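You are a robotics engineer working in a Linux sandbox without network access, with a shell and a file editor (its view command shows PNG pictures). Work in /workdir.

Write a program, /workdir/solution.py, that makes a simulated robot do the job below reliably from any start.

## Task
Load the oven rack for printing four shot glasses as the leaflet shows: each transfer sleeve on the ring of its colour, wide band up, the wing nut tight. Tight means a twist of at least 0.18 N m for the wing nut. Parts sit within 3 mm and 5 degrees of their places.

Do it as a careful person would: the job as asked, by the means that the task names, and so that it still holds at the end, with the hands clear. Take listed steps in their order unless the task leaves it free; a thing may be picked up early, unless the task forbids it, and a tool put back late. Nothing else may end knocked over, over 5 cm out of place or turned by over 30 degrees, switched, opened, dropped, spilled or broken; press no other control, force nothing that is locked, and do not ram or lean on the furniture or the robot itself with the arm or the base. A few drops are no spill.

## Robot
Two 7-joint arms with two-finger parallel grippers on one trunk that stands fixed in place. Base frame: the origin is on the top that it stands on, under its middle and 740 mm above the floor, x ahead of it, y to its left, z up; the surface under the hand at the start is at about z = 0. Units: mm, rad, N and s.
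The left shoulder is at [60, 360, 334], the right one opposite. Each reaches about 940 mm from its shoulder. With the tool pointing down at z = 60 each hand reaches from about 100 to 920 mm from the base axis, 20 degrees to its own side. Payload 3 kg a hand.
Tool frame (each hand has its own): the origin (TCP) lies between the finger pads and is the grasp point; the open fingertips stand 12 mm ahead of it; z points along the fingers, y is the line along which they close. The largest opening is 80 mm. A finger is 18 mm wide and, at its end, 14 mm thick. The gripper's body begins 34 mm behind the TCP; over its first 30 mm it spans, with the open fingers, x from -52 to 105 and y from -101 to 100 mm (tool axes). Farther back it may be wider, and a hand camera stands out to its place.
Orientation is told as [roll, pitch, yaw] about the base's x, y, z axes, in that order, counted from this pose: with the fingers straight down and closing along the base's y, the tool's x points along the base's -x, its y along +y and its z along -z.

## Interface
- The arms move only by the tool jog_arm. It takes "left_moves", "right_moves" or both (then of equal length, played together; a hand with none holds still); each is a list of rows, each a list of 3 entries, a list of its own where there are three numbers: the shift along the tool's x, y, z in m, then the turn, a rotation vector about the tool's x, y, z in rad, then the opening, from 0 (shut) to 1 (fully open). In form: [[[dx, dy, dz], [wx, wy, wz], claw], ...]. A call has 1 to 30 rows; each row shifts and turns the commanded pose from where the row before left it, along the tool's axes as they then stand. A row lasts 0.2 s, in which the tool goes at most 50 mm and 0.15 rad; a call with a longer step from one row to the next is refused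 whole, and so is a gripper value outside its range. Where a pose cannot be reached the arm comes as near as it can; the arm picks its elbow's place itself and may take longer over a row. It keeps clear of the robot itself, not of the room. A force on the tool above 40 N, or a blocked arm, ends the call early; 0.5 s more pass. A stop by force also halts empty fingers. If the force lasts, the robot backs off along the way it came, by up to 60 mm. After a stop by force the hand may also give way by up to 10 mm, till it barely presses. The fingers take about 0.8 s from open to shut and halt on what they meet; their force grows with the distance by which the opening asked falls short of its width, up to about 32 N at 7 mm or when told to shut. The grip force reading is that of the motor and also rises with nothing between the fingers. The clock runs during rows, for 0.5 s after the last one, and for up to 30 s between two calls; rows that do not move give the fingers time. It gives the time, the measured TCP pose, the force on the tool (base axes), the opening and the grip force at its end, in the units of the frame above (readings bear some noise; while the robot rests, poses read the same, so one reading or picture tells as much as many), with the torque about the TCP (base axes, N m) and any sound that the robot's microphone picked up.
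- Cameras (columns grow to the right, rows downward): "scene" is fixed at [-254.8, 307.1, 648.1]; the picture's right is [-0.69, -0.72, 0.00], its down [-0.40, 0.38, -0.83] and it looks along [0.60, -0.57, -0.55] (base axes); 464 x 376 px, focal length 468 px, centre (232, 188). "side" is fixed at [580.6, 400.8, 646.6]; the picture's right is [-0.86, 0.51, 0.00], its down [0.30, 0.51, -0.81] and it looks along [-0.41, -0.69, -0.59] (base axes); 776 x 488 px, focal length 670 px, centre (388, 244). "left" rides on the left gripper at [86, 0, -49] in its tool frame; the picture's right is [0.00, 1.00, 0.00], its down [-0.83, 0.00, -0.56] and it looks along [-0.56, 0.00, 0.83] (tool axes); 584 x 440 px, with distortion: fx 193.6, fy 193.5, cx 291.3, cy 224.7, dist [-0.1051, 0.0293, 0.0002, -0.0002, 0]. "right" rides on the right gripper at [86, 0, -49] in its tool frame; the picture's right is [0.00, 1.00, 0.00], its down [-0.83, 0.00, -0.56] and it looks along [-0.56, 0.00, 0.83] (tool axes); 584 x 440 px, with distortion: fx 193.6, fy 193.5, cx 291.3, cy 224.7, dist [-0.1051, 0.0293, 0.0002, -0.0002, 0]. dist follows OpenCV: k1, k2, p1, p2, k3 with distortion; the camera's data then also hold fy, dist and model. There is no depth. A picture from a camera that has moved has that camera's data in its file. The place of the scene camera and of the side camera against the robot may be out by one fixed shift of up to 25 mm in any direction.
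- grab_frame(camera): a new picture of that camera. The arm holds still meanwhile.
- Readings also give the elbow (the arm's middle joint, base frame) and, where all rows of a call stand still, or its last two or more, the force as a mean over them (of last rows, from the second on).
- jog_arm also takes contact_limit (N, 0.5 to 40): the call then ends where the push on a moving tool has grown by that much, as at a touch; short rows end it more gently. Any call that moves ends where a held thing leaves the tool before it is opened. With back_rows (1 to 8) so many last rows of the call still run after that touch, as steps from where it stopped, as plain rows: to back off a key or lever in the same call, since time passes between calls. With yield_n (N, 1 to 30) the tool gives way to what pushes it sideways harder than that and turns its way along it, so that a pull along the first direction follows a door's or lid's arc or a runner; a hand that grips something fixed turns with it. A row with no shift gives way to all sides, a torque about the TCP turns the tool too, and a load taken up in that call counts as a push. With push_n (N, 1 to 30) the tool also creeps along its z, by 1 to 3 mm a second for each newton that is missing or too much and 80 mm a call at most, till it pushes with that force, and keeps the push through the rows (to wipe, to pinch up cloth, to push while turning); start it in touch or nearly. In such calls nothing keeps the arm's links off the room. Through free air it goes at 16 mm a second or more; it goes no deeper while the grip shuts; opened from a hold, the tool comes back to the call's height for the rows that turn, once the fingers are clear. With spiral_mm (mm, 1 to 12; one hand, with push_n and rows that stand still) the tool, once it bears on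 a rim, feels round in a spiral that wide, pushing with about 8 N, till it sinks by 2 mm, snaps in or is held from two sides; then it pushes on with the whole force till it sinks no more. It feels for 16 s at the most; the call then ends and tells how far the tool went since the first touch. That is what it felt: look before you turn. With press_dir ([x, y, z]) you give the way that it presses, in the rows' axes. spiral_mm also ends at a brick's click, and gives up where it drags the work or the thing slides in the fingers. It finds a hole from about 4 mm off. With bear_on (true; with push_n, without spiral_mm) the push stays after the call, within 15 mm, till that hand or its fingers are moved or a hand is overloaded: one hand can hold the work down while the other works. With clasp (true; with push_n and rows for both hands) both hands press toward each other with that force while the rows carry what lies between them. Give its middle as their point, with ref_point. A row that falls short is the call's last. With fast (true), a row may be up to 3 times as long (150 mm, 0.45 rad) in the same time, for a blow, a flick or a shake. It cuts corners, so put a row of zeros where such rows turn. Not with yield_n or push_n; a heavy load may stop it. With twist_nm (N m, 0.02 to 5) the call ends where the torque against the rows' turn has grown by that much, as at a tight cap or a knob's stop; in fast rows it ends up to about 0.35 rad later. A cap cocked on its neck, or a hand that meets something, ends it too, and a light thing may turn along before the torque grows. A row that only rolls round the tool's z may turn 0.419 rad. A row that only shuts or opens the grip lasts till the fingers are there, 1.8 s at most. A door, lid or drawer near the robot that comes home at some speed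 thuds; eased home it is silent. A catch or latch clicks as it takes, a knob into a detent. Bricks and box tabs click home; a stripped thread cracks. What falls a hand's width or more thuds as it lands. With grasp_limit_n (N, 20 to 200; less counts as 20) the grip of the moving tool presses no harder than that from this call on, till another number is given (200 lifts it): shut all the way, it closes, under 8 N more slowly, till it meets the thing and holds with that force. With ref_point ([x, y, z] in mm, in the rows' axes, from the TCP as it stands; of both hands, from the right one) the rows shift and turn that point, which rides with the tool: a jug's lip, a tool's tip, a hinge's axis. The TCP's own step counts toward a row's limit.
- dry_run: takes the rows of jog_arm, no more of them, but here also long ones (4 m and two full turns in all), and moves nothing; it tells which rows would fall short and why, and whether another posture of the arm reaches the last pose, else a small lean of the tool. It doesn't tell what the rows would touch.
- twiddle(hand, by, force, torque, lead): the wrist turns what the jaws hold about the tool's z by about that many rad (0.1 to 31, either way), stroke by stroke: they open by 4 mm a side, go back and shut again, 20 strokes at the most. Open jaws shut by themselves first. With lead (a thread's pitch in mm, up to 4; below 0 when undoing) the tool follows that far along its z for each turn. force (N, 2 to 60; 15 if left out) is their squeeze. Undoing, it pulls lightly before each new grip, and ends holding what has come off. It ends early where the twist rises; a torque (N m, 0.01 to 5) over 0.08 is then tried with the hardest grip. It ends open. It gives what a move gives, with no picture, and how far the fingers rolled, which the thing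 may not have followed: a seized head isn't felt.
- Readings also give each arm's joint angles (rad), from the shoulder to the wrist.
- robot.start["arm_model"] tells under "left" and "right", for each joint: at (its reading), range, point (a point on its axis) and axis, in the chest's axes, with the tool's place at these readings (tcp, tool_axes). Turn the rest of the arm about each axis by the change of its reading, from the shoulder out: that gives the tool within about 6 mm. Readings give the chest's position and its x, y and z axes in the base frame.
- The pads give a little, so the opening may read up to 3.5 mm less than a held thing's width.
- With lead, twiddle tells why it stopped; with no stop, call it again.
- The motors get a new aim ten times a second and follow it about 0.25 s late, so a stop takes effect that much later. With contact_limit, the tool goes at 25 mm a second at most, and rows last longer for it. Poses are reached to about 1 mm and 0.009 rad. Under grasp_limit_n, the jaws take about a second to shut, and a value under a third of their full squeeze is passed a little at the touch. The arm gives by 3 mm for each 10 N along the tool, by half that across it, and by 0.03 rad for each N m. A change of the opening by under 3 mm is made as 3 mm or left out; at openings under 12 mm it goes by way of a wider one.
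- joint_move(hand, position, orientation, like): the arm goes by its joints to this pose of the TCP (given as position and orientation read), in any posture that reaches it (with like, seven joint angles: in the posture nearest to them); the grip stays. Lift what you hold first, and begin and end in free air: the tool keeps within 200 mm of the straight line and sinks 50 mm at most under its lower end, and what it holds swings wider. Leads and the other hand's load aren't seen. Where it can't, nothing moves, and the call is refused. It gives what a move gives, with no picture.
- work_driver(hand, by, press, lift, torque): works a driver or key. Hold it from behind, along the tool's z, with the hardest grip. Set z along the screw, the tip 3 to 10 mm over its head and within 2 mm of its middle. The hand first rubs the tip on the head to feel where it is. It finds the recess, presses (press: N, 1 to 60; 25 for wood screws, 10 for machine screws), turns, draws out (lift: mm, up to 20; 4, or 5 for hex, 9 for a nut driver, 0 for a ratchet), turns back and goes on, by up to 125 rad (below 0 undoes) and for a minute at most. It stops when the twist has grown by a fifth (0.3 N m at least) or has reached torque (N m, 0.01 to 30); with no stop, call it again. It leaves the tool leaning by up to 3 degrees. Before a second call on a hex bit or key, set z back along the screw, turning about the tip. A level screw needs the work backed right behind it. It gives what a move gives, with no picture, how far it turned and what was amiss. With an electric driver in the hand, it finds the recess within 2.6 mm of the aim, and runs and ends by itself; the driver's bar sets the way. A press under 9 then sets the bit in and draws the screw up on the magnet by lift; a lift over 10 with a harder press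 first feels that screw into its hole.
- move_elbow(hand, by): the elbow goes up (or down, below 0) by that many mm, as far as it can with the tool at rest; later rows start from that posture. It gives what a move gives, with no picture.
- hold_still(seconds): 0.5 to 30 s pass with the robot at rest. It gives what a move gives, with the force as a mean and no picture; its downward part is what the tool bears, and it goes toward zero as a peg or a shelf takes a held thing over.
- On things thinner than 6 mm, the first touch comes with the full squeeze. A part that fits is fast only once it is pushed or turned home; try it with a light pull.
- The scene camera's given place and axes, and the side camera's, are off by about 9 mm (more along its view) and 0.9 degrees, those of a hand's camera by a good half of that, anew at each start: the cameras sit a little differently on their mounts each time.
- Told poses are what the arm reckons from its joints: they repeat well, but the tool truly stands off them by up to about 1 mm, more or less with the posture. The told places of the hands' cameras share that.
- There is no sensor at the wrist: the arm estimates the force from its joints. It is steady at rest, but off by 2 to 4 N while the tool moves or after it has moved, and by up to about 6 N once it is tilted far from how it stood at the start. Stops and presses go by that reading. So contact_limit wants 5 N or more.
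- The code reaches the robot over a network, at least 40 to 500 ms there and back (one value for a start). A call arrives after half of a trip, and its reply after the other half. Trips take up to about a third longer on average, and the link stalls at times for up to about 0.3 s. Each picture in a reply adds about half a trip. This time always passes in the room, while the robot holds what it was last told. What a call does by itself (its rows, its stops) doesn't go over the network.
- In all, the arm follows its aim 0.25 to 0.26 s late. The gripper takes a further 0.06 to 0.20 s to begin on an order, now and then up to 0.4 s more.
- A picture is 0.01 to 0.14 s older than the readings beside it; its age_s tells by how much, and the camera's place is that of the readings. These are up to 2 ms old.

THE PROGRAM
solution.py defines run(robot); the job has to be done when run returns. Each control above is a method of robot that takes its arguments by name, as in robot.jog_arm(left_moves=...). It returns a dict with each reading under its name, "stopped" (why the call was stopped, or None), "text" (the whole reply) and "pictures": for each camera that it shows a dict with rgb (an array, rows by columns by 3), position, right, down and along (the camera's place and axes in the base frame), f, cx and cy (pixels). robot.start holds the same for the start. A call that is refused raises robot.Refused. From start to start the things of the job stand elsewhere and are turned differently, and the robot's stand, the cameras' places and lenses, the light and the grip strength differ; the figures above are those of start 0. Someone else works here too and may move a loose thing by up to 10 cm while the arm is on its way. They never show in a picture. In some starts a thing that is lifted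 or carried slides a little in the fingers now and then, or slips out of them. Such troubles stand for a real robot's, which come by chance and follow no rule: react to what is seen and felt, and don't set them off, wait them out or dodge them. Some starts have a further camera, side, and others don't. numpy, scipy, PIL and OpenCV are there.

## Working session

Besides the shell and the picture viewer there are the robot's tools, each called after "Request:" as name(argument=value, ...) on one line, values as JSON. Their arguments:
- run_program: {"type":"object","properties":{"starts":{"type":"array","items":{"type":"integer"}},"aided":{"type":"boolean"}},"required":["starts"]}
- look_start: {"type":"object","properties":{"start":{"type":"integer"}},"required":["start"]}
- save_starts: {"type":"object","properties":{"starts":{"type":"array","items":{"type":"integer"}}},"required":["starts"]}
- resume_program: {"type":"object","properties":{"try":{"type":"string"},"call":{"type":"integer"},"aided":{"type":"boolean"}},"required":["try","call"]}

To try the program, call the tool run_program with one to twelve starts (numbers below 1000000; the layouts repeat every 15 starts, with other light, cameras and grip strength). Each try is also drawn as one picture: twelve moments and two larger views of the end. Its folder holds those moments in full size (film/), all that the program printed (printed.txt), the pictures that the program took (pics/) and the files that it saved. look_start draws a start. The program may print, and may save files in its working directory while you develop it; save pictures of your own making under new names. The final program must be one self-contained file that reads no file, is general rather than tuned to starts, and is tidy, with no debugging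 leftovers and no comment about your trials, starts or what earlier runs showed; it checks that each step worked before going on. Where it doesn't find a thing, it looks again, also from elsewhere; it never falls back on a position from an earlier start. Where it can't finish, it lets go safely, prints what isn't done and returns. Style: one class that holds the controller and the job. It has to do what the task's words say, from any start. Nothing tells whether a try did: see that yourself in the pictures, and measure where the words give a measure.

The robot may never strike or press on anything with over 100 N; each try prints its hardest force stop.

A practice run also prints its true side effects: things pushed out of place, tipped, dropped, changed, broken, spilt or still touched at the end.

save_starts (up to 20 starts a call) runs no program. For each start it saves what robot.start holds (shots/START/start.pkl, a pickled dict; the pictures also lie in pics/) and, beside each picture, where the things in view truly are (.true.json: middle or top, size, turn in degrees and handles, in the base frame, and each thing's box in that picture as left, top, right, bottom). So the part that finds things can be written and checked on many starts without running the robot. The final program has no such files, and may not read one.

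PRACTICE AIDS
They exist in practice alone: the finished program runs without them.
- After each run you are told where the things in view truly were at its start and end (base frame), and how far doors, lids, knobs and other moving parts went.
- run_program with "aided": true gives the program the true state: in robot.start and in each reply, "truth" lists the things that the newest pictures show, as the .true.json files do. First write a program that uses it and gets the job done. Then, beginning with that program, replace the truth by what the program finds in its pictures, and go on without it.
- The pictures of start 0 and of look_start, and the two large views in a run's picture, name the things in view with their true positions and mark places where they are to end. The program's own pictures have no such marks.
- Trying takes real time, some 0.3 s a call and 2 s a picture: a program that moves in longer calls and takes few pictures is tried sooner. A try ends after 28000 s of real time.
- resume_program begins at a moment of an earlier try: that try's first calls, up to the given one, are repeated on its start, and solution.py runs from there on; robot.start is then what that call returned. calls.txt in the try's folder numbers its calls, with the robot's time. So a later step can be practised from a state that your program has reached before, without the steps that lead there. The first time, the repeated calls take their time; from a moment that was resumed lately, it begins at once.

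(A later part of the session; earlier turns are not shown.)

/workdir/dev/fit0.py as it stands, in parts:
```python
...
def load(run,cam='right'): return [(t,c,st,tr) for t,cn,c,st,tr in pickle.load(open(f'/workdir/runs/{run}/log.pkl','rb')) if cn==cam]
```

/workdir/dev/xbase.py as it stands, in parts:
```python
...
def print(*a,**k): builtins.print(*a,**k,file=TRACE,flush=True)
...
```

```bash
cd /workdir; cat src/d_move.py; cat dev/off.py dev/feas.py dev/data.py
```

```text
    # ---- readings and plain moves ----

    def pose(self, hand):
        axes = Rotation.from_euler('xyz', self.now[hand + '_orientation']).as_matrix() @ DOWN
        return np.array(self.now[hand + '_position']), axes

    def joints(self, hand):
        return np.array(self.now[hand + '_joint angles'])

    def jog(self, hand, rows, **options):
        """Plays rows of (shift in mm, turn); False if the call was stopped."""
        claw = min(self.opening[hand] / 80, 1.)
        rows = [[(np.asarray(shift) / 1000).tolist(), np.asarray(spin, float).tolist(), claw] for shift, spin in rows]
        self.now = self.robot.jog_arm(**{hand + '_moves': rows}, **options)
        return not self.now['stopped']

    def line(self, hand, tcp, axes=None, step=20., **options):
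        """Moves the TCP straight to a pose; False if the move was stopped."""
        start, start_axes = self.pose(hand)
        spin = np.zeros(3) if axes is None else Rotation.from_matrix(start_axes.T @ axes).as_rotvec()
        count = int(np.clip(np.ceil(max(length(tcp - start) / step, length(spin) / .12)), 1, 30))
        steps = [start_axes @ Rotation.from_rotvec(spin * row / count).as_matrix() for row in range(count)]
        return self.jog(hand, [((tcp - start) @ at / count, spin / count) for at in steps], **options)

    def grip(self, hand, opening, **options):
        """Drives the fingers to an opening and returns the width that they reach."""
        self.opening[hand] = opening
        self.jog(hand, [(np.zeros(3), np.zeros(3))], **options)
        return self.now[hand + '_width']

    # ---- planning ----

    def on_rack(self, x, y, z):
        return self.rack.foot + turn(2, self.rack.yaw) @ (x, y, z)

    def posts(self, *left_out):
        """All that stands on the table, as upright posts."""
        posts = [(*self.on_rack(0, 0, 0)[:2], 6, ROD_TOP)]
        posts += [(*self.on_rack(*peg, 0)[:2], 15.5, PEG_TOP) for peg in PEGS.values()]
        posts += [(*self.on_rack(x, y, 0)[:2], 20, PLATE) for x in np.linspace(-68, 68, 7) for y in (-68, 68)]
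        posts += [(*self.on_rack(x, y, 0)[:2], 20, PLATE) for y in np.linspace(-45, 45, 5) for x in (-68, 68)]
        for part in self.parts:
            if not any(part is other for other in left_out):
                balls = placed(part_balls(part.name), part.axes, part.foot)
                posts += [(x, y, radius, z + (radius if z > 2 else 4)) for x, y, z, radius in balls]
        return np.vstack([posts, self.clutter])

    def room_gap(self, balls, posts):
        near = posts[posts[:, 3] > (balls[..., 2] - balls[..., 3]).min() - 40]
        wall = (np.minimum(balls[..., 1] - self.wall, balls[..., 2] + 8) - balls[..., 3]).min(-1)
        return np.minimum(wall, post_gap(balls, near))

    def arm_ease(self, hand, q, posts):
        """How well the links keep off the robot and the room: 1 is ample, 0 touches."""
        links = arm_balls(hand, q)
        other = np.vstack(arm_balls(OTHER[hand], self.joints(OTHER[hand])) + [MAST])
        robot = np.minimum(ball_gap(np.concatenate(links[:3], -2), np.concatenate(links[5:], -2)),
                           ball_gap(np.concatenate(links[3:], -2), other))
        elbow = self.room_gap(np.concatenate(links[2:5], -2), posts)
        wrist = self.room_gap(np.concatenate(links[5:7], -2), posts)
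        return np.minimum.reduce([(robot - 12) / 20, (elbow - 30) / 40, (wrist - 5) / 25])

    def postures(self, hand, points, axes, opening, posts):
        """For each tool attitude, the ease of a stroke through its points, and the posture at the first."""
        points = points.transpose(1, 0, 2)
        reach = length(posts[:, :2] - points[0, :, :2].mean(0)) - posts[:, 2]
        fine = np.concatenate([points[:1]] + [np.linspace(a, b, 4)[1:] for a, b in zip(points, points[1:])])
        hand_ease = self.room_gap(placed(hand_balls(hand, opening), axes, fine), posts[reach < 260]).min(0) / 8
        ease, best = np.full(len(axes), -1.), np.zeros((len(axes), 7))
        rolls = np.arange(JOINT_LOW[6] + .05, JOINT_HIGH[6], .12)
        branches = [grid.ravel() for grid in np.meshgrid(rolls, [1, -1], [1, -1])]
        for index in np.nonzero(hand_ease > 0)[0]:
            q, slack = joint_angles(hand, points[:, index, None], axes[index], *branches)
            swing = abs(np.diff(q, axis=0)).max((0, 2), initial=0)
            valid = (slack.min(0) > .02) & (swing < .8) & (abs(q[0, :, 0]) < 2.2)
            if valid.any():
                q, slack = q[:, valid], slack[:, valid]
                each = np.minimum(slack / .15, self.arm_ease(hand, q, posts[reach < 400])).min(0)
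                each = np.minimum(each, min(hand_ease[index], 1.4)) - .04 * length(q[0] - self.joints(hand))
                ease[index], best[index] = each.max(), q[0, each.argmax()]
        return ease, best

    def strokes(self, part, foot, yaw, hold, heights, yaws):
        """The best way in to a part's place for each tool yaw: (ease, hover posture, hover place of the foot).

        heights: of the foot at the hover, where it starts straight down, and at the end.
        """
        sort, axes = SORTS[part.name], attitude(yaws, hold.pitch)
        to_tcp = sort.hold * UP + hold.side * sort.aside * axes[..., 1] - apply(axes, PADS)
        posts = self.posts(part)
        around = posts[length(posts[:, :2] - foot[:2]) > 8]
        load = placed(part_balls(part.name), turn(2, yaw), np.zeros(3))
        best = None
        for out in (40, 0, 80):
            feet = np.tile([[*foot[:2], z] for z in heights], (len(yaws), 1, 1))
            feet[:, 0] += out * heading(yaws)
            ease, q = self.postures('right', feet + to_tcp[:, None], axes, sort.opening, around)
            gaps = post_gap(placed(load, np.eye(3), np.linspace(feet[:, 1], feet[:, 0], 6)), around)
            ease[gaps.min(0) < np.minimum(gaps[0] - 1, 8)] = -1
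            found = [ease, q, feet[:, 0]]
            better = np.nonzero(ease > best[0] + .1)[0] if best else ()
            best = best or found
            for kept, new in zip(best, found):
                kept[list(better)] = new[list(better)]
            if (best[0] > .8).sum() > 3:
                break
        return best

    def plan_transfer(self, part, goal):
        """One hold that suits both the part's place and the goal, with the ways in to both; or None."""
        sort, best = SORTS[part.name], None
        steps = np.arange(24)
        yaws = [thing.yaw + steps * np.pi / 12 for thing in (part, goal)]
        fits = (steps[:, None] - steps) % (24 // sort.fold) == 0
        if part.name == 'nut':
            fits = (steps[:, None] % 12 == 0) & (steps % (1 if goal.seat else 12) == 0)
        heights = [(max(105, 165 - sort.hold), thing.foot[2] + 25, thing.foot[2]) for thing in (part, goal)]
        if goal.seat:
            heights[1] = (max(105, sort.entry + 30), sort.entry + 8, sort.release)
        for rank, pitch in enumerate(np.radians([34, 42, 26, 50, 15, 58, 0, 66])):
            for side in (1, -1) if sort.aside else (0,):
                hold = SimpleNamespace(pitch=pitch, side=side)
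                pick = self.strokes(part, part.foot, part.yaw, hold, heights[0], yaws[0])
                if pick[0].max() <= 0:
                    continue
                place = self.strokes(part, goal.foot, goal.yaw, hold, heights[1], yaws[1])
                worst = np.minimum(pick[0][:, None], place[0])
                both = np.where(fits, worst + .05 * (pick[0][:, None] + place[0]), -9)
                i, j = np.unravel_index(both.argmax(), both.shape)
                hold.ease = worst[i, j] - .04 * rank
                if worst[i, j] > 0 and (best is None or hold.ease > best.ease):
                    hold.pick, hold.place = [
                        SimpleNamespace(yaw=yaw[k], ease=way[0][k], q=way[1][k], hover=way[2][k])
                        for yaw, way, k in zip(yaws, (pick, place), (i, j))]
                    best = hold
            if best and best.ease > .55 - .04 * rank:
                break
        return best

    def plan_rack_shift(self):
        """A nearby free place for the rack at which the arms reach all of it well."""
        loose = [placed(part_balls(part.name), part.axes, part.foot) + [0, 0, 0, 20 * (part.name == 'nut')]
                 for part in self.parts if not part.seat]
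        discs = np.vstack([balls[:, [0, 1, 3]] for balls in loose] + [self.clutter[:, :3]])
        pegs = np.array([self.on_rack(*peg, 0)[:2] for peg in PEGS.values()]) - self.rack.foot[:2]

        def gaps(xy):
            beyond = abs((discs[:, :2] - xy) @ turn(2, self.rack.yaw)[:2, :2]) - PLATE_HALF
            return length(np.maximum(beyond, 0)) - discs[:, 2]

        def worth(xy):
            return (min(length(xy + pegs - SHOULDER[:2]).min(), 190) - .2 * length(xy - self.rack.foot[:2])
                    - max(length(xy - SHOULDER[:2] * (1, -1)) - 792, 0))

        here, least = self.rack.foot[:2], np.minimum(gaps(self.rack.foot[:2]) - .5, 6)
        grid = np.mgrid[-RACK_PLAY:RACK_PLAY + 1:4, -RACK_PLAY:RACK_PLAY + 1:4].reshape(2, -1).T
        places = [xy for xy in self.rack.home + grid[length(grid) <= RACK_PLAY]
                  if all((gaps(at) > least).all() for at in np.linspace(here, xy, 4))]
        best = max(places + [here], key=worth)
        return best if worth(best) > worth(here) + 5 else None

    def travel_ease(self, hand, q, posts):
        balls = np.vstack([hand_balls(hand, self.opening[hand]), self.load[hand]])
        tcp, axes = tool_pose(hand, q)
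        balls = placed(balls, axes, tcp)
        height = (balls[..., 2] - balls[..., 3]).min(-1)
        return np.minimum.reduce([self.arm_ease(hand, q, posts), self.room_gap(balls, posts) / 25,
                                  (height - 70) / 50, (-axes[..., 2, 2] - .2) * 4])

    def route(self, hand, goal, posts):
        """A few joint-space corners that lead to the goal posture, or None."""
        start = self.joints(hand)
        floor = min(.8, self.travel_ease(hand, np.array([start, goal]), posts).min() - .15)

        def free(a, b):
            q = np.linspace(a, b, int(length(b - a) / .04) + 2)
            if (self.travel_ease(hand, q[::-5], posts) < floor).any():
                return False
            away = np.minimum(length(q - start), length(q - goal))
            return (self.travel_ease(hand, q, posts) >= np.minimum(floor + away, .8)).all()

        if free(start, goal):
            return [goal]
        trees = [[[start]], [[goal]]]
        for attempt in range(1500):
            grown, met = trees[attempt % 2], trees[1 - attempt % 2]
            aim = start + (goal - start) * self.random.random() + self.random.normal(0, .3 + attempt / 600, 7)
            aim = np.clip(aim, JOINT_LOW + .1, JOINT_HIGH - .1)
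            branch = min(grown, key=lambda way: length(way[-1] - aim))
            aim = branch[-1] + (aim - branch[-1]) * min(1, .7 / length(aim - branch[-1]))
            if not free(branch[-1], aim):
                continue
            grown.append(branch + [aim])
            facing = min(met, key=lambda way: length(way[-1] - aim))
            if free(aim, facing[-1]):
                way = (grown[-1] + facing[::-1])[::1 - 2 * (attempt % 2)]
                corners, at = [], 0
                while at < len(way) - 1:
                    at = next(to for to in range(len(way) - 1, at, -1) if to == at + 1 or free(way[at], way[to]))
                    corners.append(way[at])
                return corners
        return None

    def swing(self, hand, goal, depth=0):
        """One straight move in joint space, in halves if the robot will not make it whole."""
        tcp, axes = tool_pose(hand, goal)
        try:
            self.now = self.robot.joint_move(hand=hand, position=tcp.tolist(), like=goal.tolist(),
                                             orientation=Rotation.from_matrix(axes @ DOWN).as_euler('xyz').tolist())
        except self.robot.Refused:
            middle = (self.joints(hand) + goal) / 2
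            return depth < 2 and self.swing(hand, middle, depth + 1) and self.swing(hand, goal, depth + 1)
        return not self.now['stopped']

    def travel(self, hand, goal):
        """Takes the arm, with what it holds, to a posture around all that is known."""
        for _ in range(3):
            corners = self.route(hand, goal, self.posts())
            if corners is not None and all(self.swing(hand, corner) for corner in corners):
                return True
        return False
import sys,pickle,time; sys.path.insert(0,'/workdir/dev')
import data,kin
R=lambda f:open(f).read()
exec(R('/workdir/src/a_head.py')+R('/workdir/src/b_math.py')+'\n\nclass RackLoader:\n'+R('/workdir/src/d_move.py'))
np.set_printoptions(precision=2,suppress=True,linewidth=220)
COL=dict(wave='blue',mountain='green',flower='pink',sunrise='orange')
def parts_of(T):
    out=[]
    for t in T:
        n=t['name'].split()[-1]
        if n in SORTS:
            yaw=np.radians(t['yaw']+45*(n=='cross'))*(n in('cross','nut'))
            out.append(SimpleNamespace(name=n,colour=COL.get(t['name'].split()[0]),foot=np.array([*t['centre'][:2],0.]),yaw=yaw,axes=turn(2,yaw),seat=None))
    return out
def clutter_of(T,c):
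    fy=35 if c[1]>-330 else -65
    out=[[x,y,15,80] for x in np.linspace(388,488,6) for y in np.linspace(fy-50,fy+50,6)]+[[x,y,15,50] for x in np.linspace(180,335,8) for y in (fy+5,fy+25)]
    for t in T:
        if t['name']=='leaflet':
            A=turn(2,np.radians(t['yaw']+90))[:2,:2]
            out+=[[*(t['centre'][:2]+A@[-85+z*.55,y]),15,z+10] for z in range(10,280,25) for y in range(-205,210,20)]
    return np.array(out,float)
def mk(n):
    x=RackLoader(); T=data.truth(n) if n!=2 else kin.things(2); rk=[t for t in T if 'rack' in t['name']][0]; c=np.array(rk['centre'][:2])
    x.now={'left_joint angles':PARKED,'right_joint angles':np.array([-.5,-.4,.6,2.6,.3,1.4,0])}
    x.rack=SimpleNamespace(foot=np.array([*c,0.]),yaw=np.radians(rk['yaw']+90),home=c); x.parts=parts_of(T); x.clutter=clutter_of(T,c)
    x.wall=min(p.foot[1] for p in x.parts)-46; x.opening={'left':80,'right':80}; x.load={'left':NO_BALLS,'right':NO_BALLS}; x.random=np.random.default_rng(0)
    return x
from off import *
def show(h): return 'NONE' if h is None else '%.2f(p%.0f %.1f/%.1f)'%(h.ease,np.degrees(h.pitch),h.pick.ease,h.place.ease)
for n in map(int,sys.argv[1:]):
    x=mk(n); t0=time.time(); to=x.plan_rack_shift(); out=[]
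    if to is not None: x.rack.foot[:2]=to
    pegs=sorted(PEGS,key=lambda c:length(x.on_rack(*PEGS[c],0)[:2]-SHOULDER[:2]))
    print('START',n,'wall',x.wall,'shift',None if to is None else to-x.rack.home,'near r %.0f'%length(x.on_rack(*PEGS[pegs[0]],0)[:2]-SHOULDER[:2]),'rL %.0f'%length(x.rack.foot[:2]-[60,360]))
    for name in SORTS:
        out=[]
        for c in pegs if name in('glass','sleeve','wrap') else ['rod']:
            goal=SimpleNamespace(foot=x.on_rack(*PEGS.get(c,(0,0)),SORTS[name].seat),yaw=x.rack.yaw+np.pi/4*(name=='cross'),seat=c)
            p=max([p for p in x.parts if p.name==name and not p.seat and p.colour in(None,c)],key=lambda p:length(p.foot[:2]-SHOULDER[:2]))
            h=x.plan_transfer(p,goal); out.append(show(h))
            if h: x.now['right_joint angles']=h.place.q
            p.foot,p.yaw,p.seat=goal.foot,goal.yaw,c; p.axes=turn(2,p.yaw)
        print('  ',name,*out)
    print('   %.0f s'%(time.time()-t0),flush=True)
import pickle,glob,numpy as np
def survey(s):
    f=sorted(glob.glob(f'/workdir/runs/01[6-9]_start{s}/log.pkl'))[-1]; return pickle.load(open(f,'rb'))
def truth(s):
    T={}
    for l in survey(s):
        for t in l[4]: T[(t['name'],tuple(t['centre']))]={k:v for k,v in t.items() if k!='box'}
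    return list(T.values())
```

```bash
cd /workdir; cat dev/xbase.py dev/mkx.py dev/x10.py dev/show.py dev/vis0.py dev/fit0.py dev/m1.py; cat solution.py | wc; ls runs; ls shots | head -30
```

```text
# ---------- experiment helpers ----------
import pickle, time, builtins
TRACE=open('trace.txt','w') if __name__!='off' else None
def print(*a,**k): builtins.print(*a,**k,file=TRACE,flush=True)
np.set_printoptions(precision=3,suppress=True,linewidth=220)
class Rec:
    def __init__(s,r,ctl): s.r=r; s.Refused=r.Refused; s.start=r.start; s.ctl=ctl; s.n=0; s.log=[]; s.quiet=False
    def __getattr__(s,name):
        def f(**k):
            t=time.time()
            try: o=getattr(s.r,name)(**k)
            except s.r.Refused as e:
                print('   REFUSED',name,k.get('position'),str(e)[:200]); raise
            s.n+=1
            if name=='grab_frame':
                c=k['camera']; s.log.append((s.ctl.tag,c,o['pictures'][c],{a:b for a,b in s.ctl.now.items() if a!='pictures'},o.get('truth')))
                print('  #%d pic %s %s [%d]'%(s.n,c,s.ctl.tag,len(s.log)-1))
            elif name=='dry_run': print('  #%d dry'%s.n,o['text'][:200])
            else:
                h=k.get('hand') or ('left' if 'left_moves' in k else 'right' if 'right_moves' in k else s.ctl.last); s.ctl.last=h
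                ex={a:b for a,b in k.items() if a not in('left_moves','right_moves','hand','position','orientation','like')}
                print('  #%d %s %s t%.0f'%(s.n,name[:5],h[0],o['t']),o[h+'_position'],o[h+'_orientation'],'F',o[h+'_force'],'T',o[h+'_wrist_torque'],'w',o[h+'_width'],o[h+'_finger_force'],
                      'q',np.round(o[h+'_joint angles'],2).tolist(),'dq %.2f'%abs(np.array(k['like'])-o[h+'_joint angles']).max() if 'like' in k else '',ex or '',('STOP '+str(o['stopped']).split(';')[0]) if o['stopped'] else '',
                      {a:b for a,b in o.items() if not a.startswith(('left','right','chest','stop')) and a not in('t','stopped','text','pictures','truth')} or '')
            return o
        return f
class X(RackLoader):
    def __init__(s,robot,truth):
        s.robot=Rec(robot,s); s.now=robot.start; s.tag=''; s.last='right'
        s.opening={h:robot.start[h+'_width'] for h in SIDE}; s.load={h:np.zeros((0,4)) for h in SIDE}; s.random=np.random.default_rng(0)
        s.T=truth; rk=[t for t in truth if 'rack' in t['name']][0]; s.c=np.array(rk['centre'][:2]); s.a=np.radians(rk['yaw']+90)
        s.wall=-590 if s.c[1]>-330 else -690
        s.P={i:[*t['centre'][:2],max(t['size'][:2])/2,t['foot_top_z'][1]] for i,t in enumerate(truth) if 'rack' not in t['name'] and 'label' not in t['name']}
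        s.stack={n:[15.5,38] for n in ('blue','green','orange','pink')}
        fy=35 if s.c[1]>-330 else -65
        s.fixed=[[520+z*.6,y,20,z+10] for z in range(0,280,30) for y in range(-580,400,40)]+[[x,y,22,78] for x in np.linspace(395,480,4) for y in np.linspace(fy-42,fy+42,4)]+[[0,0,60,120]]
    def peg(s,n): return s.c+turn(2,s.a)[:2,:2]@(43.7*np.array(dict(blue=(1,1),green=(1,-1),orange=(-1,1),pink=(-1,-1))[n]))
    def posts(s,skip=None): return np.array(s.fixed+[v for k,v in s.P.items() if k!=skip]+[[*s.c,6,118]]+[[*s.peg(n),*v] for n,v in s.stack.items() if n!=skip],float)
    def find(s,name,near=None):
        c=[i for i,t in enumerate(s.T) if name in t['name'] and i in s.P]
        return min(c,key=lambda i:0 if near is None else length(np.array(s.P[i][:2])-near))
    def snap(s,c,tag=None):
        if tag: s.tag=tag
        return s.robot.grab_frame(camera=c)
    def tru(s,c,*names):
        for t in s.snap(c).get('truth',[]):
            if any(n in t['name'] for n in names): print('     TRUTH',{k:v for k,v in t.items() if k!='box'})
    def best(s,hand,xy,zs,pitch,opening,skip,yaws=np.radians(np.arange(-180,180,10))):
        ax=attitude(np.asarray(yaws),pitch); e,q=s.postures(hand,np.array([[*xy,z] for z in zs]),ax,hand_balls(hand,opening),s.posts(skip))
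        k=e.argmax(); print('best',hand,xy,zs,'ease %.2f yaw %.0f'%(e[k],np.degrees(yaws[k])),q[k]); assert e[k]>-.2; return ax[k],q[k]
    def save(s): pickle.dump(s.robot.log,open('log.pkl','wb'))

def P(xy,z): return np.array([*xy,z],float)
YAWS=np.radians(np.arange(-180,180,7.5))

def tcp_of(pt,ax,side=0): return pt+side*ax[...,1]-apply(ax,PADS)
def scan(x,h,xy,zs,pitch,op,skip,yaws=YAWS,side=0,out=40):
    ax=attitude(np.asarray(yaws),pitch); pts=tcp_of(np.array([[*xy,z] for z in zs])[None],ax[:,None],side)
    pts[:,0,:2]-=out*ax[:,:2,2]/max(abs(np.sin(pitch)),.3)
    e,q=x.postures(h,pts,ax,hand_balls(h,op),x.posts(skip)); k=e.argmax(); return e[k],ax[k],q[k],np.degrees(yaws[k])
import sys; sys.path.insert(0,'/workdir/dev')
from kin import things
s=int(sys.argv[2]); R=lambda f:open(f).read()
T=[{k:v for k,v in t.items() if k!='box'} for t in things(s)]
open('/workdir/solution.py','w').write(R('/workdir/src/a_head.py')+R('/workdir/src/b_math.py')+'\n\nclass RackLoader:\n'+R('/workdir/src/d_move.py')+R('/workdir/dev/xbase.py')+'TRUTH=%r\n'%T+R(sys.argv[1])+'''
def run(robot):
    x=X(robot,TRUTH)
    try: job(x)
    finally: x.save()
''')
EYE=np.array([86.,0,-49])
def view(x,eye,yaws,pitch,tag):
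    h='right'; ax=attitude(np.radians(yaws),np.radians(pitch)); pts=(np.array(eye,float)-ax@EYE)[:,None]
    e,q=x.postures(h,pts,ax,hand_balls(h,80),x.posts()); k=e.argmax()
    if e[k]<.2: print('SKIP',tag,e[k]); return
    if x.travel(h,q[k]): return x.snap(h,tag)
    print('NOWAY',tag)
def job(x):
    h='right'; x.P={}; x.stack={}; x.wall=-575
    base=[[0,0,60,120]]
    x.posts=lambda skip=None: np.array(base+[[a,b,40,290] for a in (620,680,740) for b in range(-560,0,70)],float)
    x.line('left',x.pose('left')[0]+[0,0,80]); p=x.pose(h)[0]; x.line(h,P(p[:2],max(p[2],340))); x.travel('left',PARKED)
    for eye,p in (((400,-370,420),20),((290,-450,420),34),((290,-290,420),34),((290,-130,420),34),((400,-210,420),20)):
        o=view(x,eye,[0],p,'high')
        for t in (o or {}).get('truth',[]):
            if 'rack' in t['name']: c=np.array(t['centre'][:2])
    x.wall=-585 if c[1]>-330 else -685
    x.posts=lambda skip=None: np.array(base+[[a,b,40,290] for a in (660,740) for b in range(-560,0,70)]+[[a,b,40,110] for a in range(140,620,70) for b in range(-660,50,70)],float)
    for eye,yaws,p in (((230,-170,280),[30,45,60],34),((420,-200,280),[0],34),((420,-360,280),[0],34),((400,x.wall+160,280),[0],34),((230,x.wall+170,280),[0,-15,15],34)):
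        view(x,eye,yaws,p,'low')
    for d,z,yaws,p in (((30,-30),260,[-60,-50,-40],40),((20,0),240,[0],34),((90,0),260,[0],55),((30,30),260,[60,50,40],40),((60,60),270,[110,100,90],34),((170,0),300,[180,170,-170],5),((-20,0),280,[0],25)):
        view(x,[*(c+d),z],yaws,p,'rack')
import sys,pickle,glob,numpy as np,cv2,argparse
from mont import mont
a=argparse.ArgumentParser(); a.add_argument('run'); a.add_argument('i',nargs='*',type=int); a.add_argument('-o',default='/workdir/tmp/m.png'); a.add_argument('-c',type=int,default=3); a.add_argument('-s',type=float,default=1); a.add_argument('-g',type=float,default=1.3); a.add_argument('-x',type=int,nargs=4)
a=a.parse_args(); L=pickle.load(open(glob.glob(f'/workdir/runs/{a.run}*/log.pkl')[0],'rb')); ims=[]
for i in a.i or range(len(L)):
    im=L[i][2]['rgb']
    if a.x: im=im[a.x[1]:a.x[3],a.x[0]:a.x[2]]
    im=im.copy(); cv2.putText(im,'%d %s'%(i,L[i][0]),(3,12),0,.4,(255,255,0)); ims.append(im)
mont(ims,a.o,a.c,a.s,a.g)
import numpy as np, cv2, pickle
def project(c,P):
    P=np.asarray(P,float); d=P-c['position']; z=d@c['along']; zz=np.where(z>1,z,1)
    x=d@c['right']/zz; y=d@c['down']/zz
    if 'dist' in c:
        k1,k2,p1,p2,k3=c['dist']; r2=x*x+y*y; g=1+k1*r2+k2*r2*r2+k3*r2**3
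        x,y=x*g+2*p1*x*y+p2*(r2+2*x*x), y*g+p1*(r2+2*y*y)+2*p2*x*y
    u=np.stack([c['f']*x+c['cx'],c.get('fy',c['f'])*y+c['cy']],-1); u[z<=1]=-1e4
    return u
def ortho(c,x0,x1,y0,y1,z,res=1.):
    xs=np.arange(x1,x0,-res); ys=np.arange(y1,y0,-res)
    X,Y=np.meshgrid(xs,ys,indexing='ij'); P=np.stack([X,Y,np.full_like(X,z,dtype=float)],-1)
    u=project(c,P).astype(np.float32)
    return cv2.remap(c['rgb'],u[...,0],u[...,1],cv2.INTER_LINEAR)
def grid(im,x0,x1,y0,y1,res,step=100):
    im=im.copy()
    for x in range(int(np.ceil(x0/step))*step,int(x1),step):
        r=int((x1-x)/res); cv2.line(im,(0,r),(im.shape[1],r),(255,255,0),1); cv2.putText(im,str(x),(0,r-2),0,.35,(255,255,0))
    for y in range(int(np.ceil(y0/step))*step,int(y1),step):
        r=int((y1-y)/res); cv2.line(im,(r,0),(r,im.shape[0]),(255,255,0),1); cv2.putText(im,str(y),(r+2,10),0,.35,(255,255,0))
    return im
import numpy as np, cv2, pickle
from scipy.optimize import least_squares
from scipy.spatial.transform import Rotation as Rot
from scipy.ndimage import map_coordinates
from vis0 import project
np.set_printoptions(precision=3,suppress=True,linewidth=200)
def adj(c,d):
    A=np.stack([c['right'],c['down'],c['along']],1); u,_,vt=np.linalg.svd(A); A=u@vt
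    o=dict(c); o['position']=c['position']+A@d[:3]; B=A@Rot.from_rotvec(d[3:6]/100).as_matrix()
    o['right'],o['down'],o['along']=B.T; return o
def feat(c):
    if 'F' not in c:
        f=np.log(cv2.GaussianBlur(c['rgb'].astype(np.float32),(0,0),.7)+12); c['F']=f
    return c['F']
def circle(x,y,z,r,n=48,a0=0,a1=2*np.pi):
    a=np.linspace(a0,a1,n,endpoint=False)
    return np.stack([x+r*np.cos(a),y+r*np.sin(a),np.full(n,z*1.)],1),np.stack([-np.sin(a),np.cos(a),0*a],1)
def search(c,P,T,L,w=None):
    u=project(c,P); t=project(c,P+T*.1)-u; n=np.stack([t[:,1],-t[:,0]],1); n/=np.linalg.norm(n,axis=1,keepdims=True)+1e-9
    s=np.arange(-L-1,L+1.01,.5); g=(u[:,None]+s[None,:,None]*n[:,None]).astype(np.float32)
    pr=cv2.remap(feat(c),g[...,0],g[...,1],cv2.INTER_CUBIC)
    d=pr[:,2:]-pr[:,:-2]
    e=np.linalg.norm(d,axis=2) if w is None else d@w
    k=np.clip(e[:,1:-1].argmax(1)+1,1,e.shape[1]-2); i=np.arange(len(k))
    a,b,cc=e[i,k-1],e[i,k],e[i,k+1]; off=np.clip(.5*(a-cc)/(a-2*b+cc-1e-9),-1,1)
    m=u+n*(s[k+1]+off*.5)[:,None]
    H,W=c['rgb'].shape[:2]
    ok=(u[:,0]>L+2)&(u[:,0]<W-L-3)&(u[:,1]>L+2)&(u[:,1]<H-L-3)&(b>.03)&(b>=a)&(b>=cc)
    return m,n,ok,b
def draw(c,curves,sc=4,crop=None,gam=1.3):
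    im=(255*(c['rgb']/255.)**(1/gam)).astype('uint8')
    U=[project(c,P) for P in curves]
    if crop is None:
        a=np.concatenate(U); crop=(max(0,int(a[:,0].min())-12),max(0,int(a[:,1].min())-12),min(im.shape[1],int(a[:,0].max())+12),min(im.shape[0],int(a[:,1].max())+12))
    im=cv2.resize(im[crop[1]:crop[3],crop[0]:crop[2]],None,fx=sc,fy=sc,interpolation=cv2.INTER_CUBIC)
    for u in U:
        for p in (u-crop[:2]+.5)*sc-.5: cv2.circle(im,(int(round(p[0])),int(round(p[1]))),1,(0,255,255),-1)
    return im
def load(run,cam='right'): return [(t,c,st,tr) for t,cn,c,st,tr in pickle.load(open(f'/workdir/runs/{run}/log.pkl','rb')) if cn==cam]
from fit0 import *
from mont import mont
L=load('003_start0')+load('005_start0')
S=[c for t,c,st,tr in L]
use=[0,4,5,6,7,11,17,21,23]
S=[S[i] for i in range(len(S))]
def model(x):
    cx,cy,yaw,h,off,R,rt,ht=x[6:14]; out=[]
    for k in range(4):
        a=yaw/100+np.pi/4+k*np.pi/2; px,py=cx+off*2**.5*np.cos(a),cy+off*2**.5*np.sin(a)
        out.append(circle(px,py,h,R)); out.append(circle(px,py,ht,rt,24))
    return np.concatenate([o[0] for o in out]),np.concatenate([o[1] for o in out]),np.tile(np.r_[np.zeros(48),np.ones(24)],4)
x=np.array([0,0,0,0,0,0,234,-286,0,4,43.7,37.5,13,34.])
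S=[c for c in S if (np.abs(project(c,[[234,-286,0]])[0]-[291,200])<[240,170]).all()]
print(len(S))
for Lw in (7,5,4,3,2,2,2):
    P,T,kind=model(x); M=[]
    for c in S:
        feat(c); m,n,ok,b=search(adj(c,x),P,T,Lw)
        if Lw>4: ok&=kind==0
        M.append((m,n,ok))
    def res(x):
        P=model(x)[0]; r=[(((project(adj(c,x),P)-m)*n).sum(1))[ok] for c,(m,n,ok) in zip(S,M)]
        return np.concatenate(r+[x[:6]*.02,(x[9:]-[4,43.7,37.5,13,34])*.02, (x[6:8]-[234,-286])*.3])
    o=least_squares(res,x,loss='cauchy',f_scale=max(.2,Lw/8)); x=o.x; print(Lw,x,np.median(np.abs(o.fun)))
np.save('/workdir/tmp/x0.npy',x)
mont([draw(adj(c,x),[model(x)[0]],3) for c in S],'/workdir/tmp/a.png',3)
    366    2526   22180
002_start1
003_start0
004_start6
005_start0
006_start0
007_start0
008_start0
009_start0
010_start0
011_start0
012_start0
013_start0
014_start0
015_start0
016_start0
016_start11
017_start1
017_start2
017_start3
017_start4
017_start5
017_start6
017_start7
018_start10
018_start12
018_start13
018_start14
018_start8
018_start9
0
1
10
11
12
13
14
2
3
4
5
6
7
8
9
```

View /workdir/start0/pics/000_side.png

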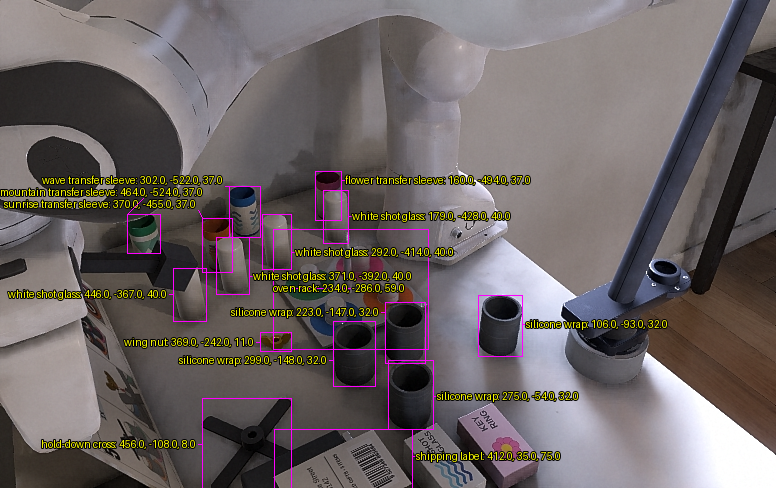

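View /workdir/start0/pics/000_scene.png

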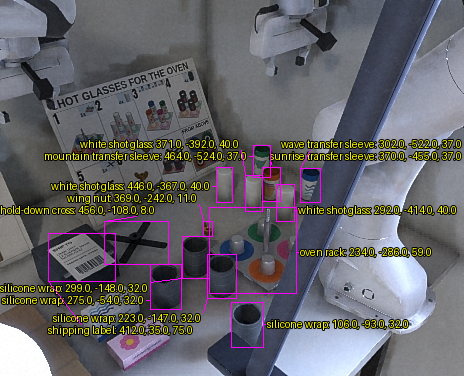

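```bash
cd /workdir/dev; python show.py 016_start0 0 1 2 3 4 5 6 7 8 9 10 11 -c 3 -s 1 && echo ok
```

```text
ok
```

View /workdir/tmp/m.png

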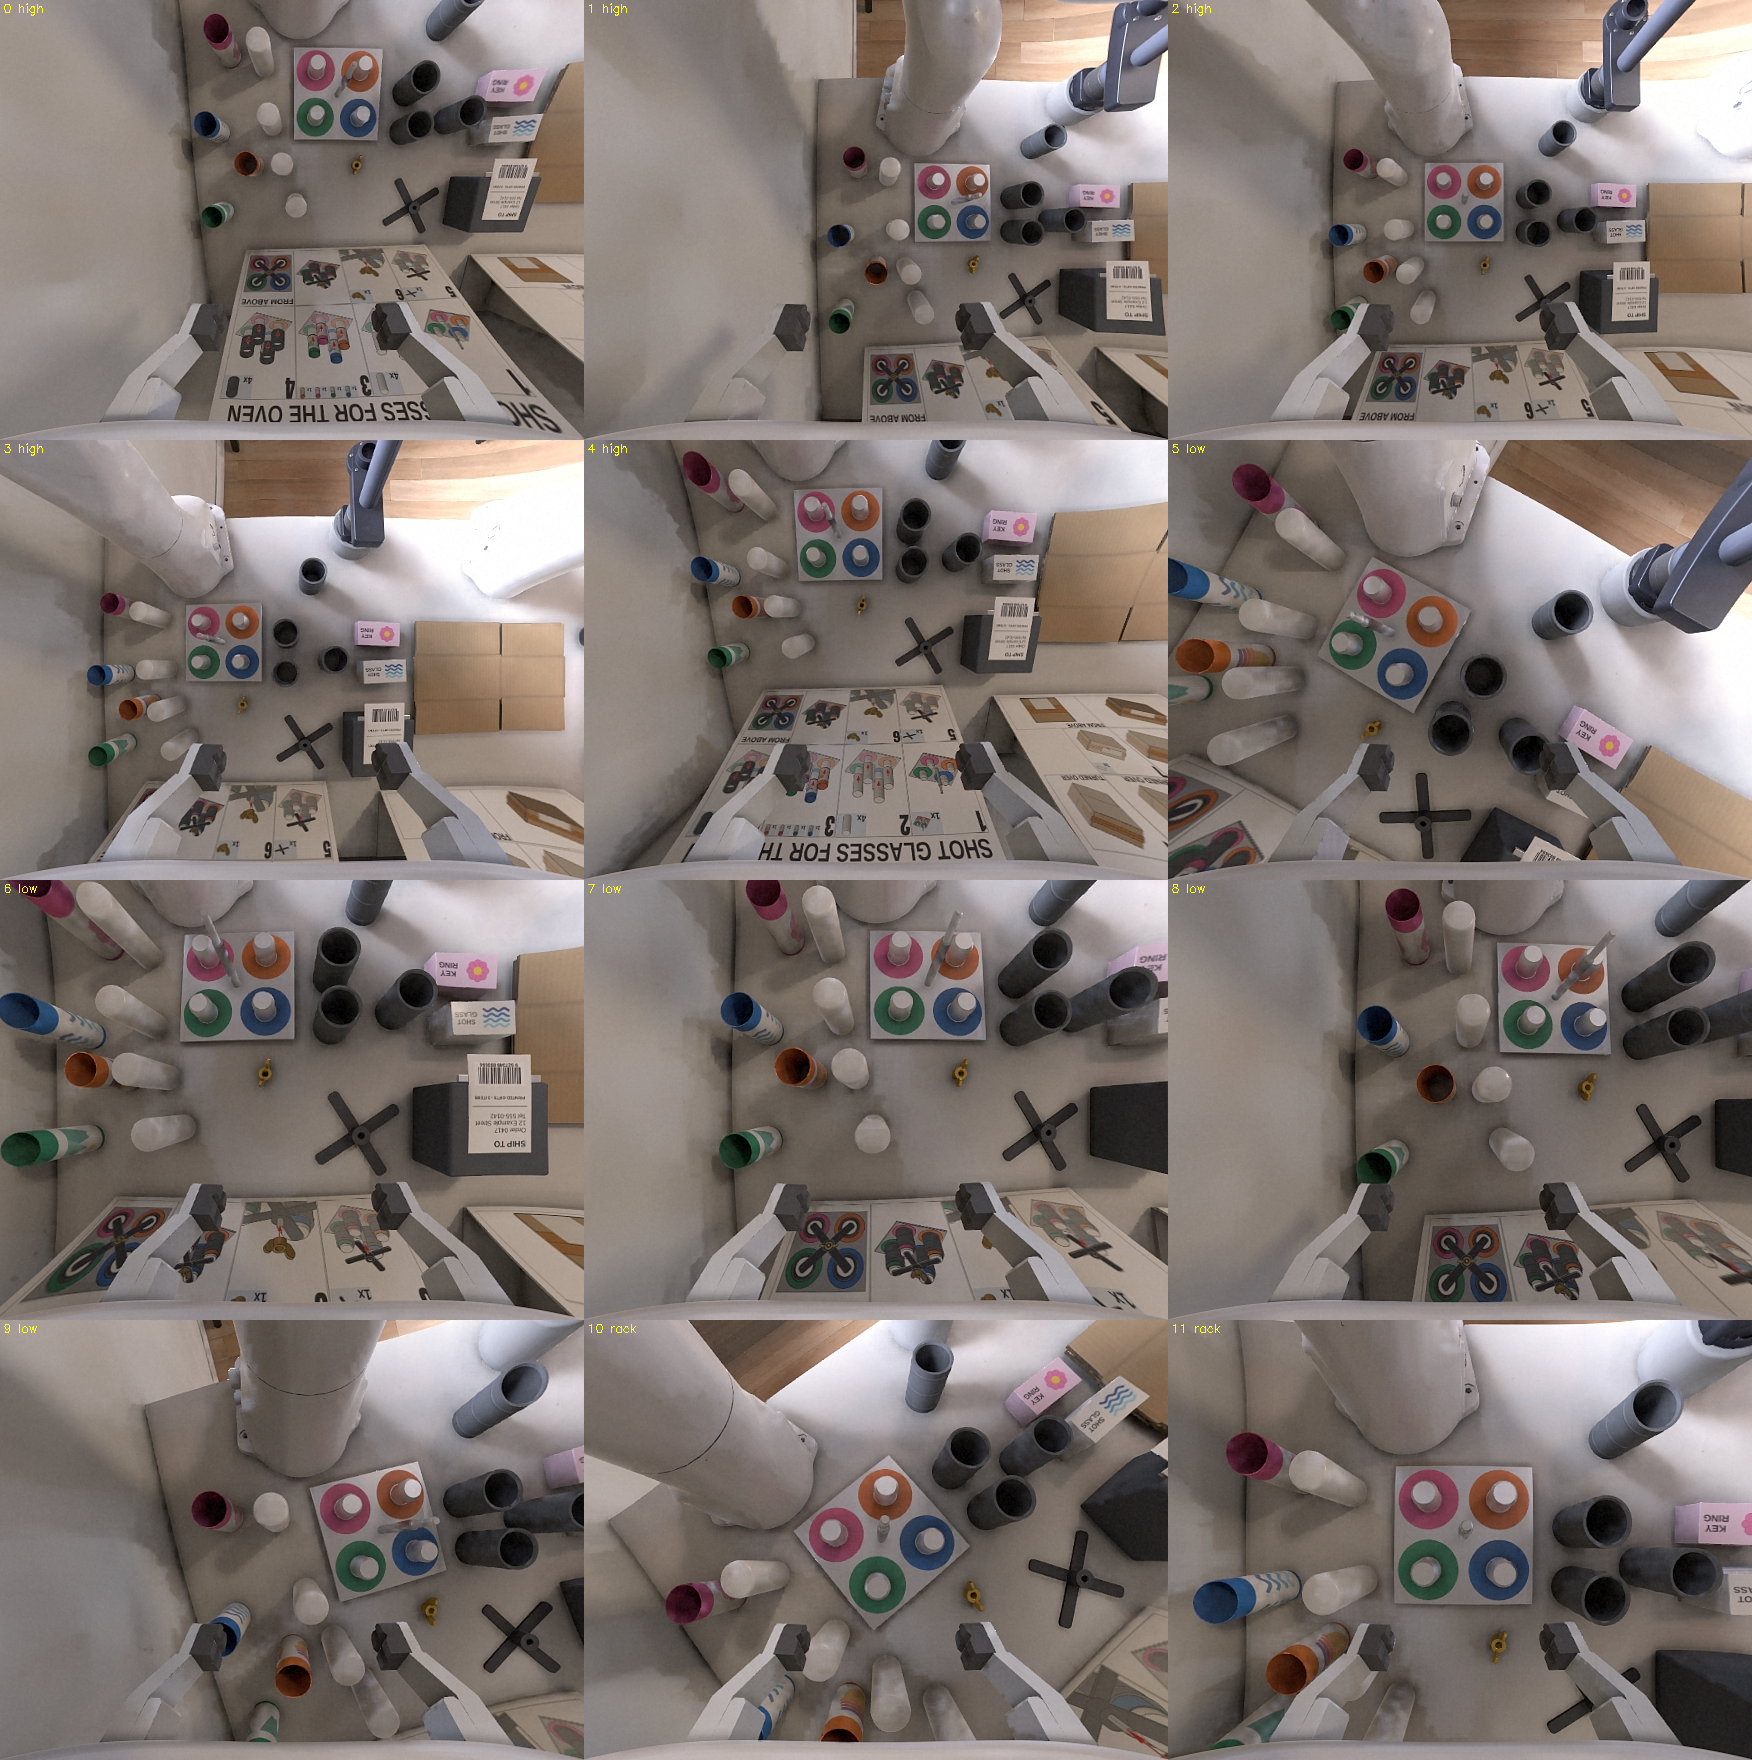

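```bash
cd /workdir/dev; python - <<'E'
import pickle,glob
for r in ('008','009','010','011'):
    L=pickle.load(open(glob.glob(f'/workdir/runs/{r}*/log.pkl')[0],'rb'))
    print(r,[(i,l[0],l[1][0]) for i,l in enumerate(L)][:70])
E
```

```text
008 [(0, 'rack', 'r'), (1, 'rack', 'r'), (2, 'rack', 'r'), (3, 'rack', 'r'), (4, 'pink10', 'r'), (5, 'pink10', 'r'), (6, 'pink10', 'r'), (7, 'pink10', 'r'), (8, 'pink10', 'r'), (9, 'pink10', 'r'), (10, 'pink10', 'r'), (11, 'pink10', 'r'), (12, 'orange7', 'r'), (13, 'orange7', 'r'), (14, 'orange7', 'r'), (15, 'orange7', 'r'), (16, 'orange7', 'r'), (17, 'orange7', 'r'), (18, 'orange7', 'r'), (19, 'orange7', 'r'), (20, 'blue4', 'r'), (21, 'blue4', 'r'), (22, 'blue4', 'r'), (23, 'blue4', 'r'), (24, 'blue4', 'r'), (25, 'blue4', 'r'), (26, 'blue4', 'r'), (27, 'blue4', 'r'), (28, 'green1', 'r'), (29, 'green1', 'r'), (30, 'green1', 'r'), (31, 'green1', 'r'), (32, 'green1', 'r'), (33, 'green1', 'r'), (34, 'green1', 'r'), (35, 'green1', 'r'), (36, 'pink5', 'r'), (37, 'pink5', 'r'), (38, 'pink5', 'r'), (39, 'pink5', 'r'), (40, 'pink5', 'r'), (41, 'pink5', 'r'), (42, 'pink5', 'r'), (43, 'pink5', 'r'), (44, 'pink9', 'r'), (45, 'pink9', 'r'), (46, 'pink9', 'r'), (47, 'pink9', 'r'), (48, 'pink9', 'r'), (49, 'pink9', 'r'), (50, 'pink9', 'r'), (51, 'pink9', 'r')]
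009 [(0, 'cross', 'r'), (1, 'cross', 'r'), (2, 'cross', 'r'), (3, 'cross', 'r'), (4, 'cross', 'r'), (5, 'cross', 'r'), (6, 'cross', 'r'), (7, 'cross', 'r'), (8, 'cross', 'r'), (9, 'nut', 'r'), (10, 'nut', 'r')]
010 [(0, 'cross', 'r'), (1, 'cross', 'r'), (2, 'cross', 'r'), (3, 'cross', 'r'), (4, 'cross', 'r'), (5, 'cross', 'r'), (6, 'cross', 'r'), (7, 'cross', 'r'), (8, 'cross', 'r'), (9, 'nut', 'r'), (10, 'nut', 'r'), (11, 'nut', 'r')]
011 [(0, 'cross', 'r'), (1, 'nut', 'r'), (2, 'nut', 'r'), (3, 'nut', 'r'), (4, 'nut', 'r'), (5, 'nut', 'r'), (6, 'nut', 'r')]
```

```bash
cd /workdir/dev; python show.py 008 4 6 7 8 9 11 39 40 41 47 48 49 -c 3 -s 1 && echo ok
```

```text
ok
```

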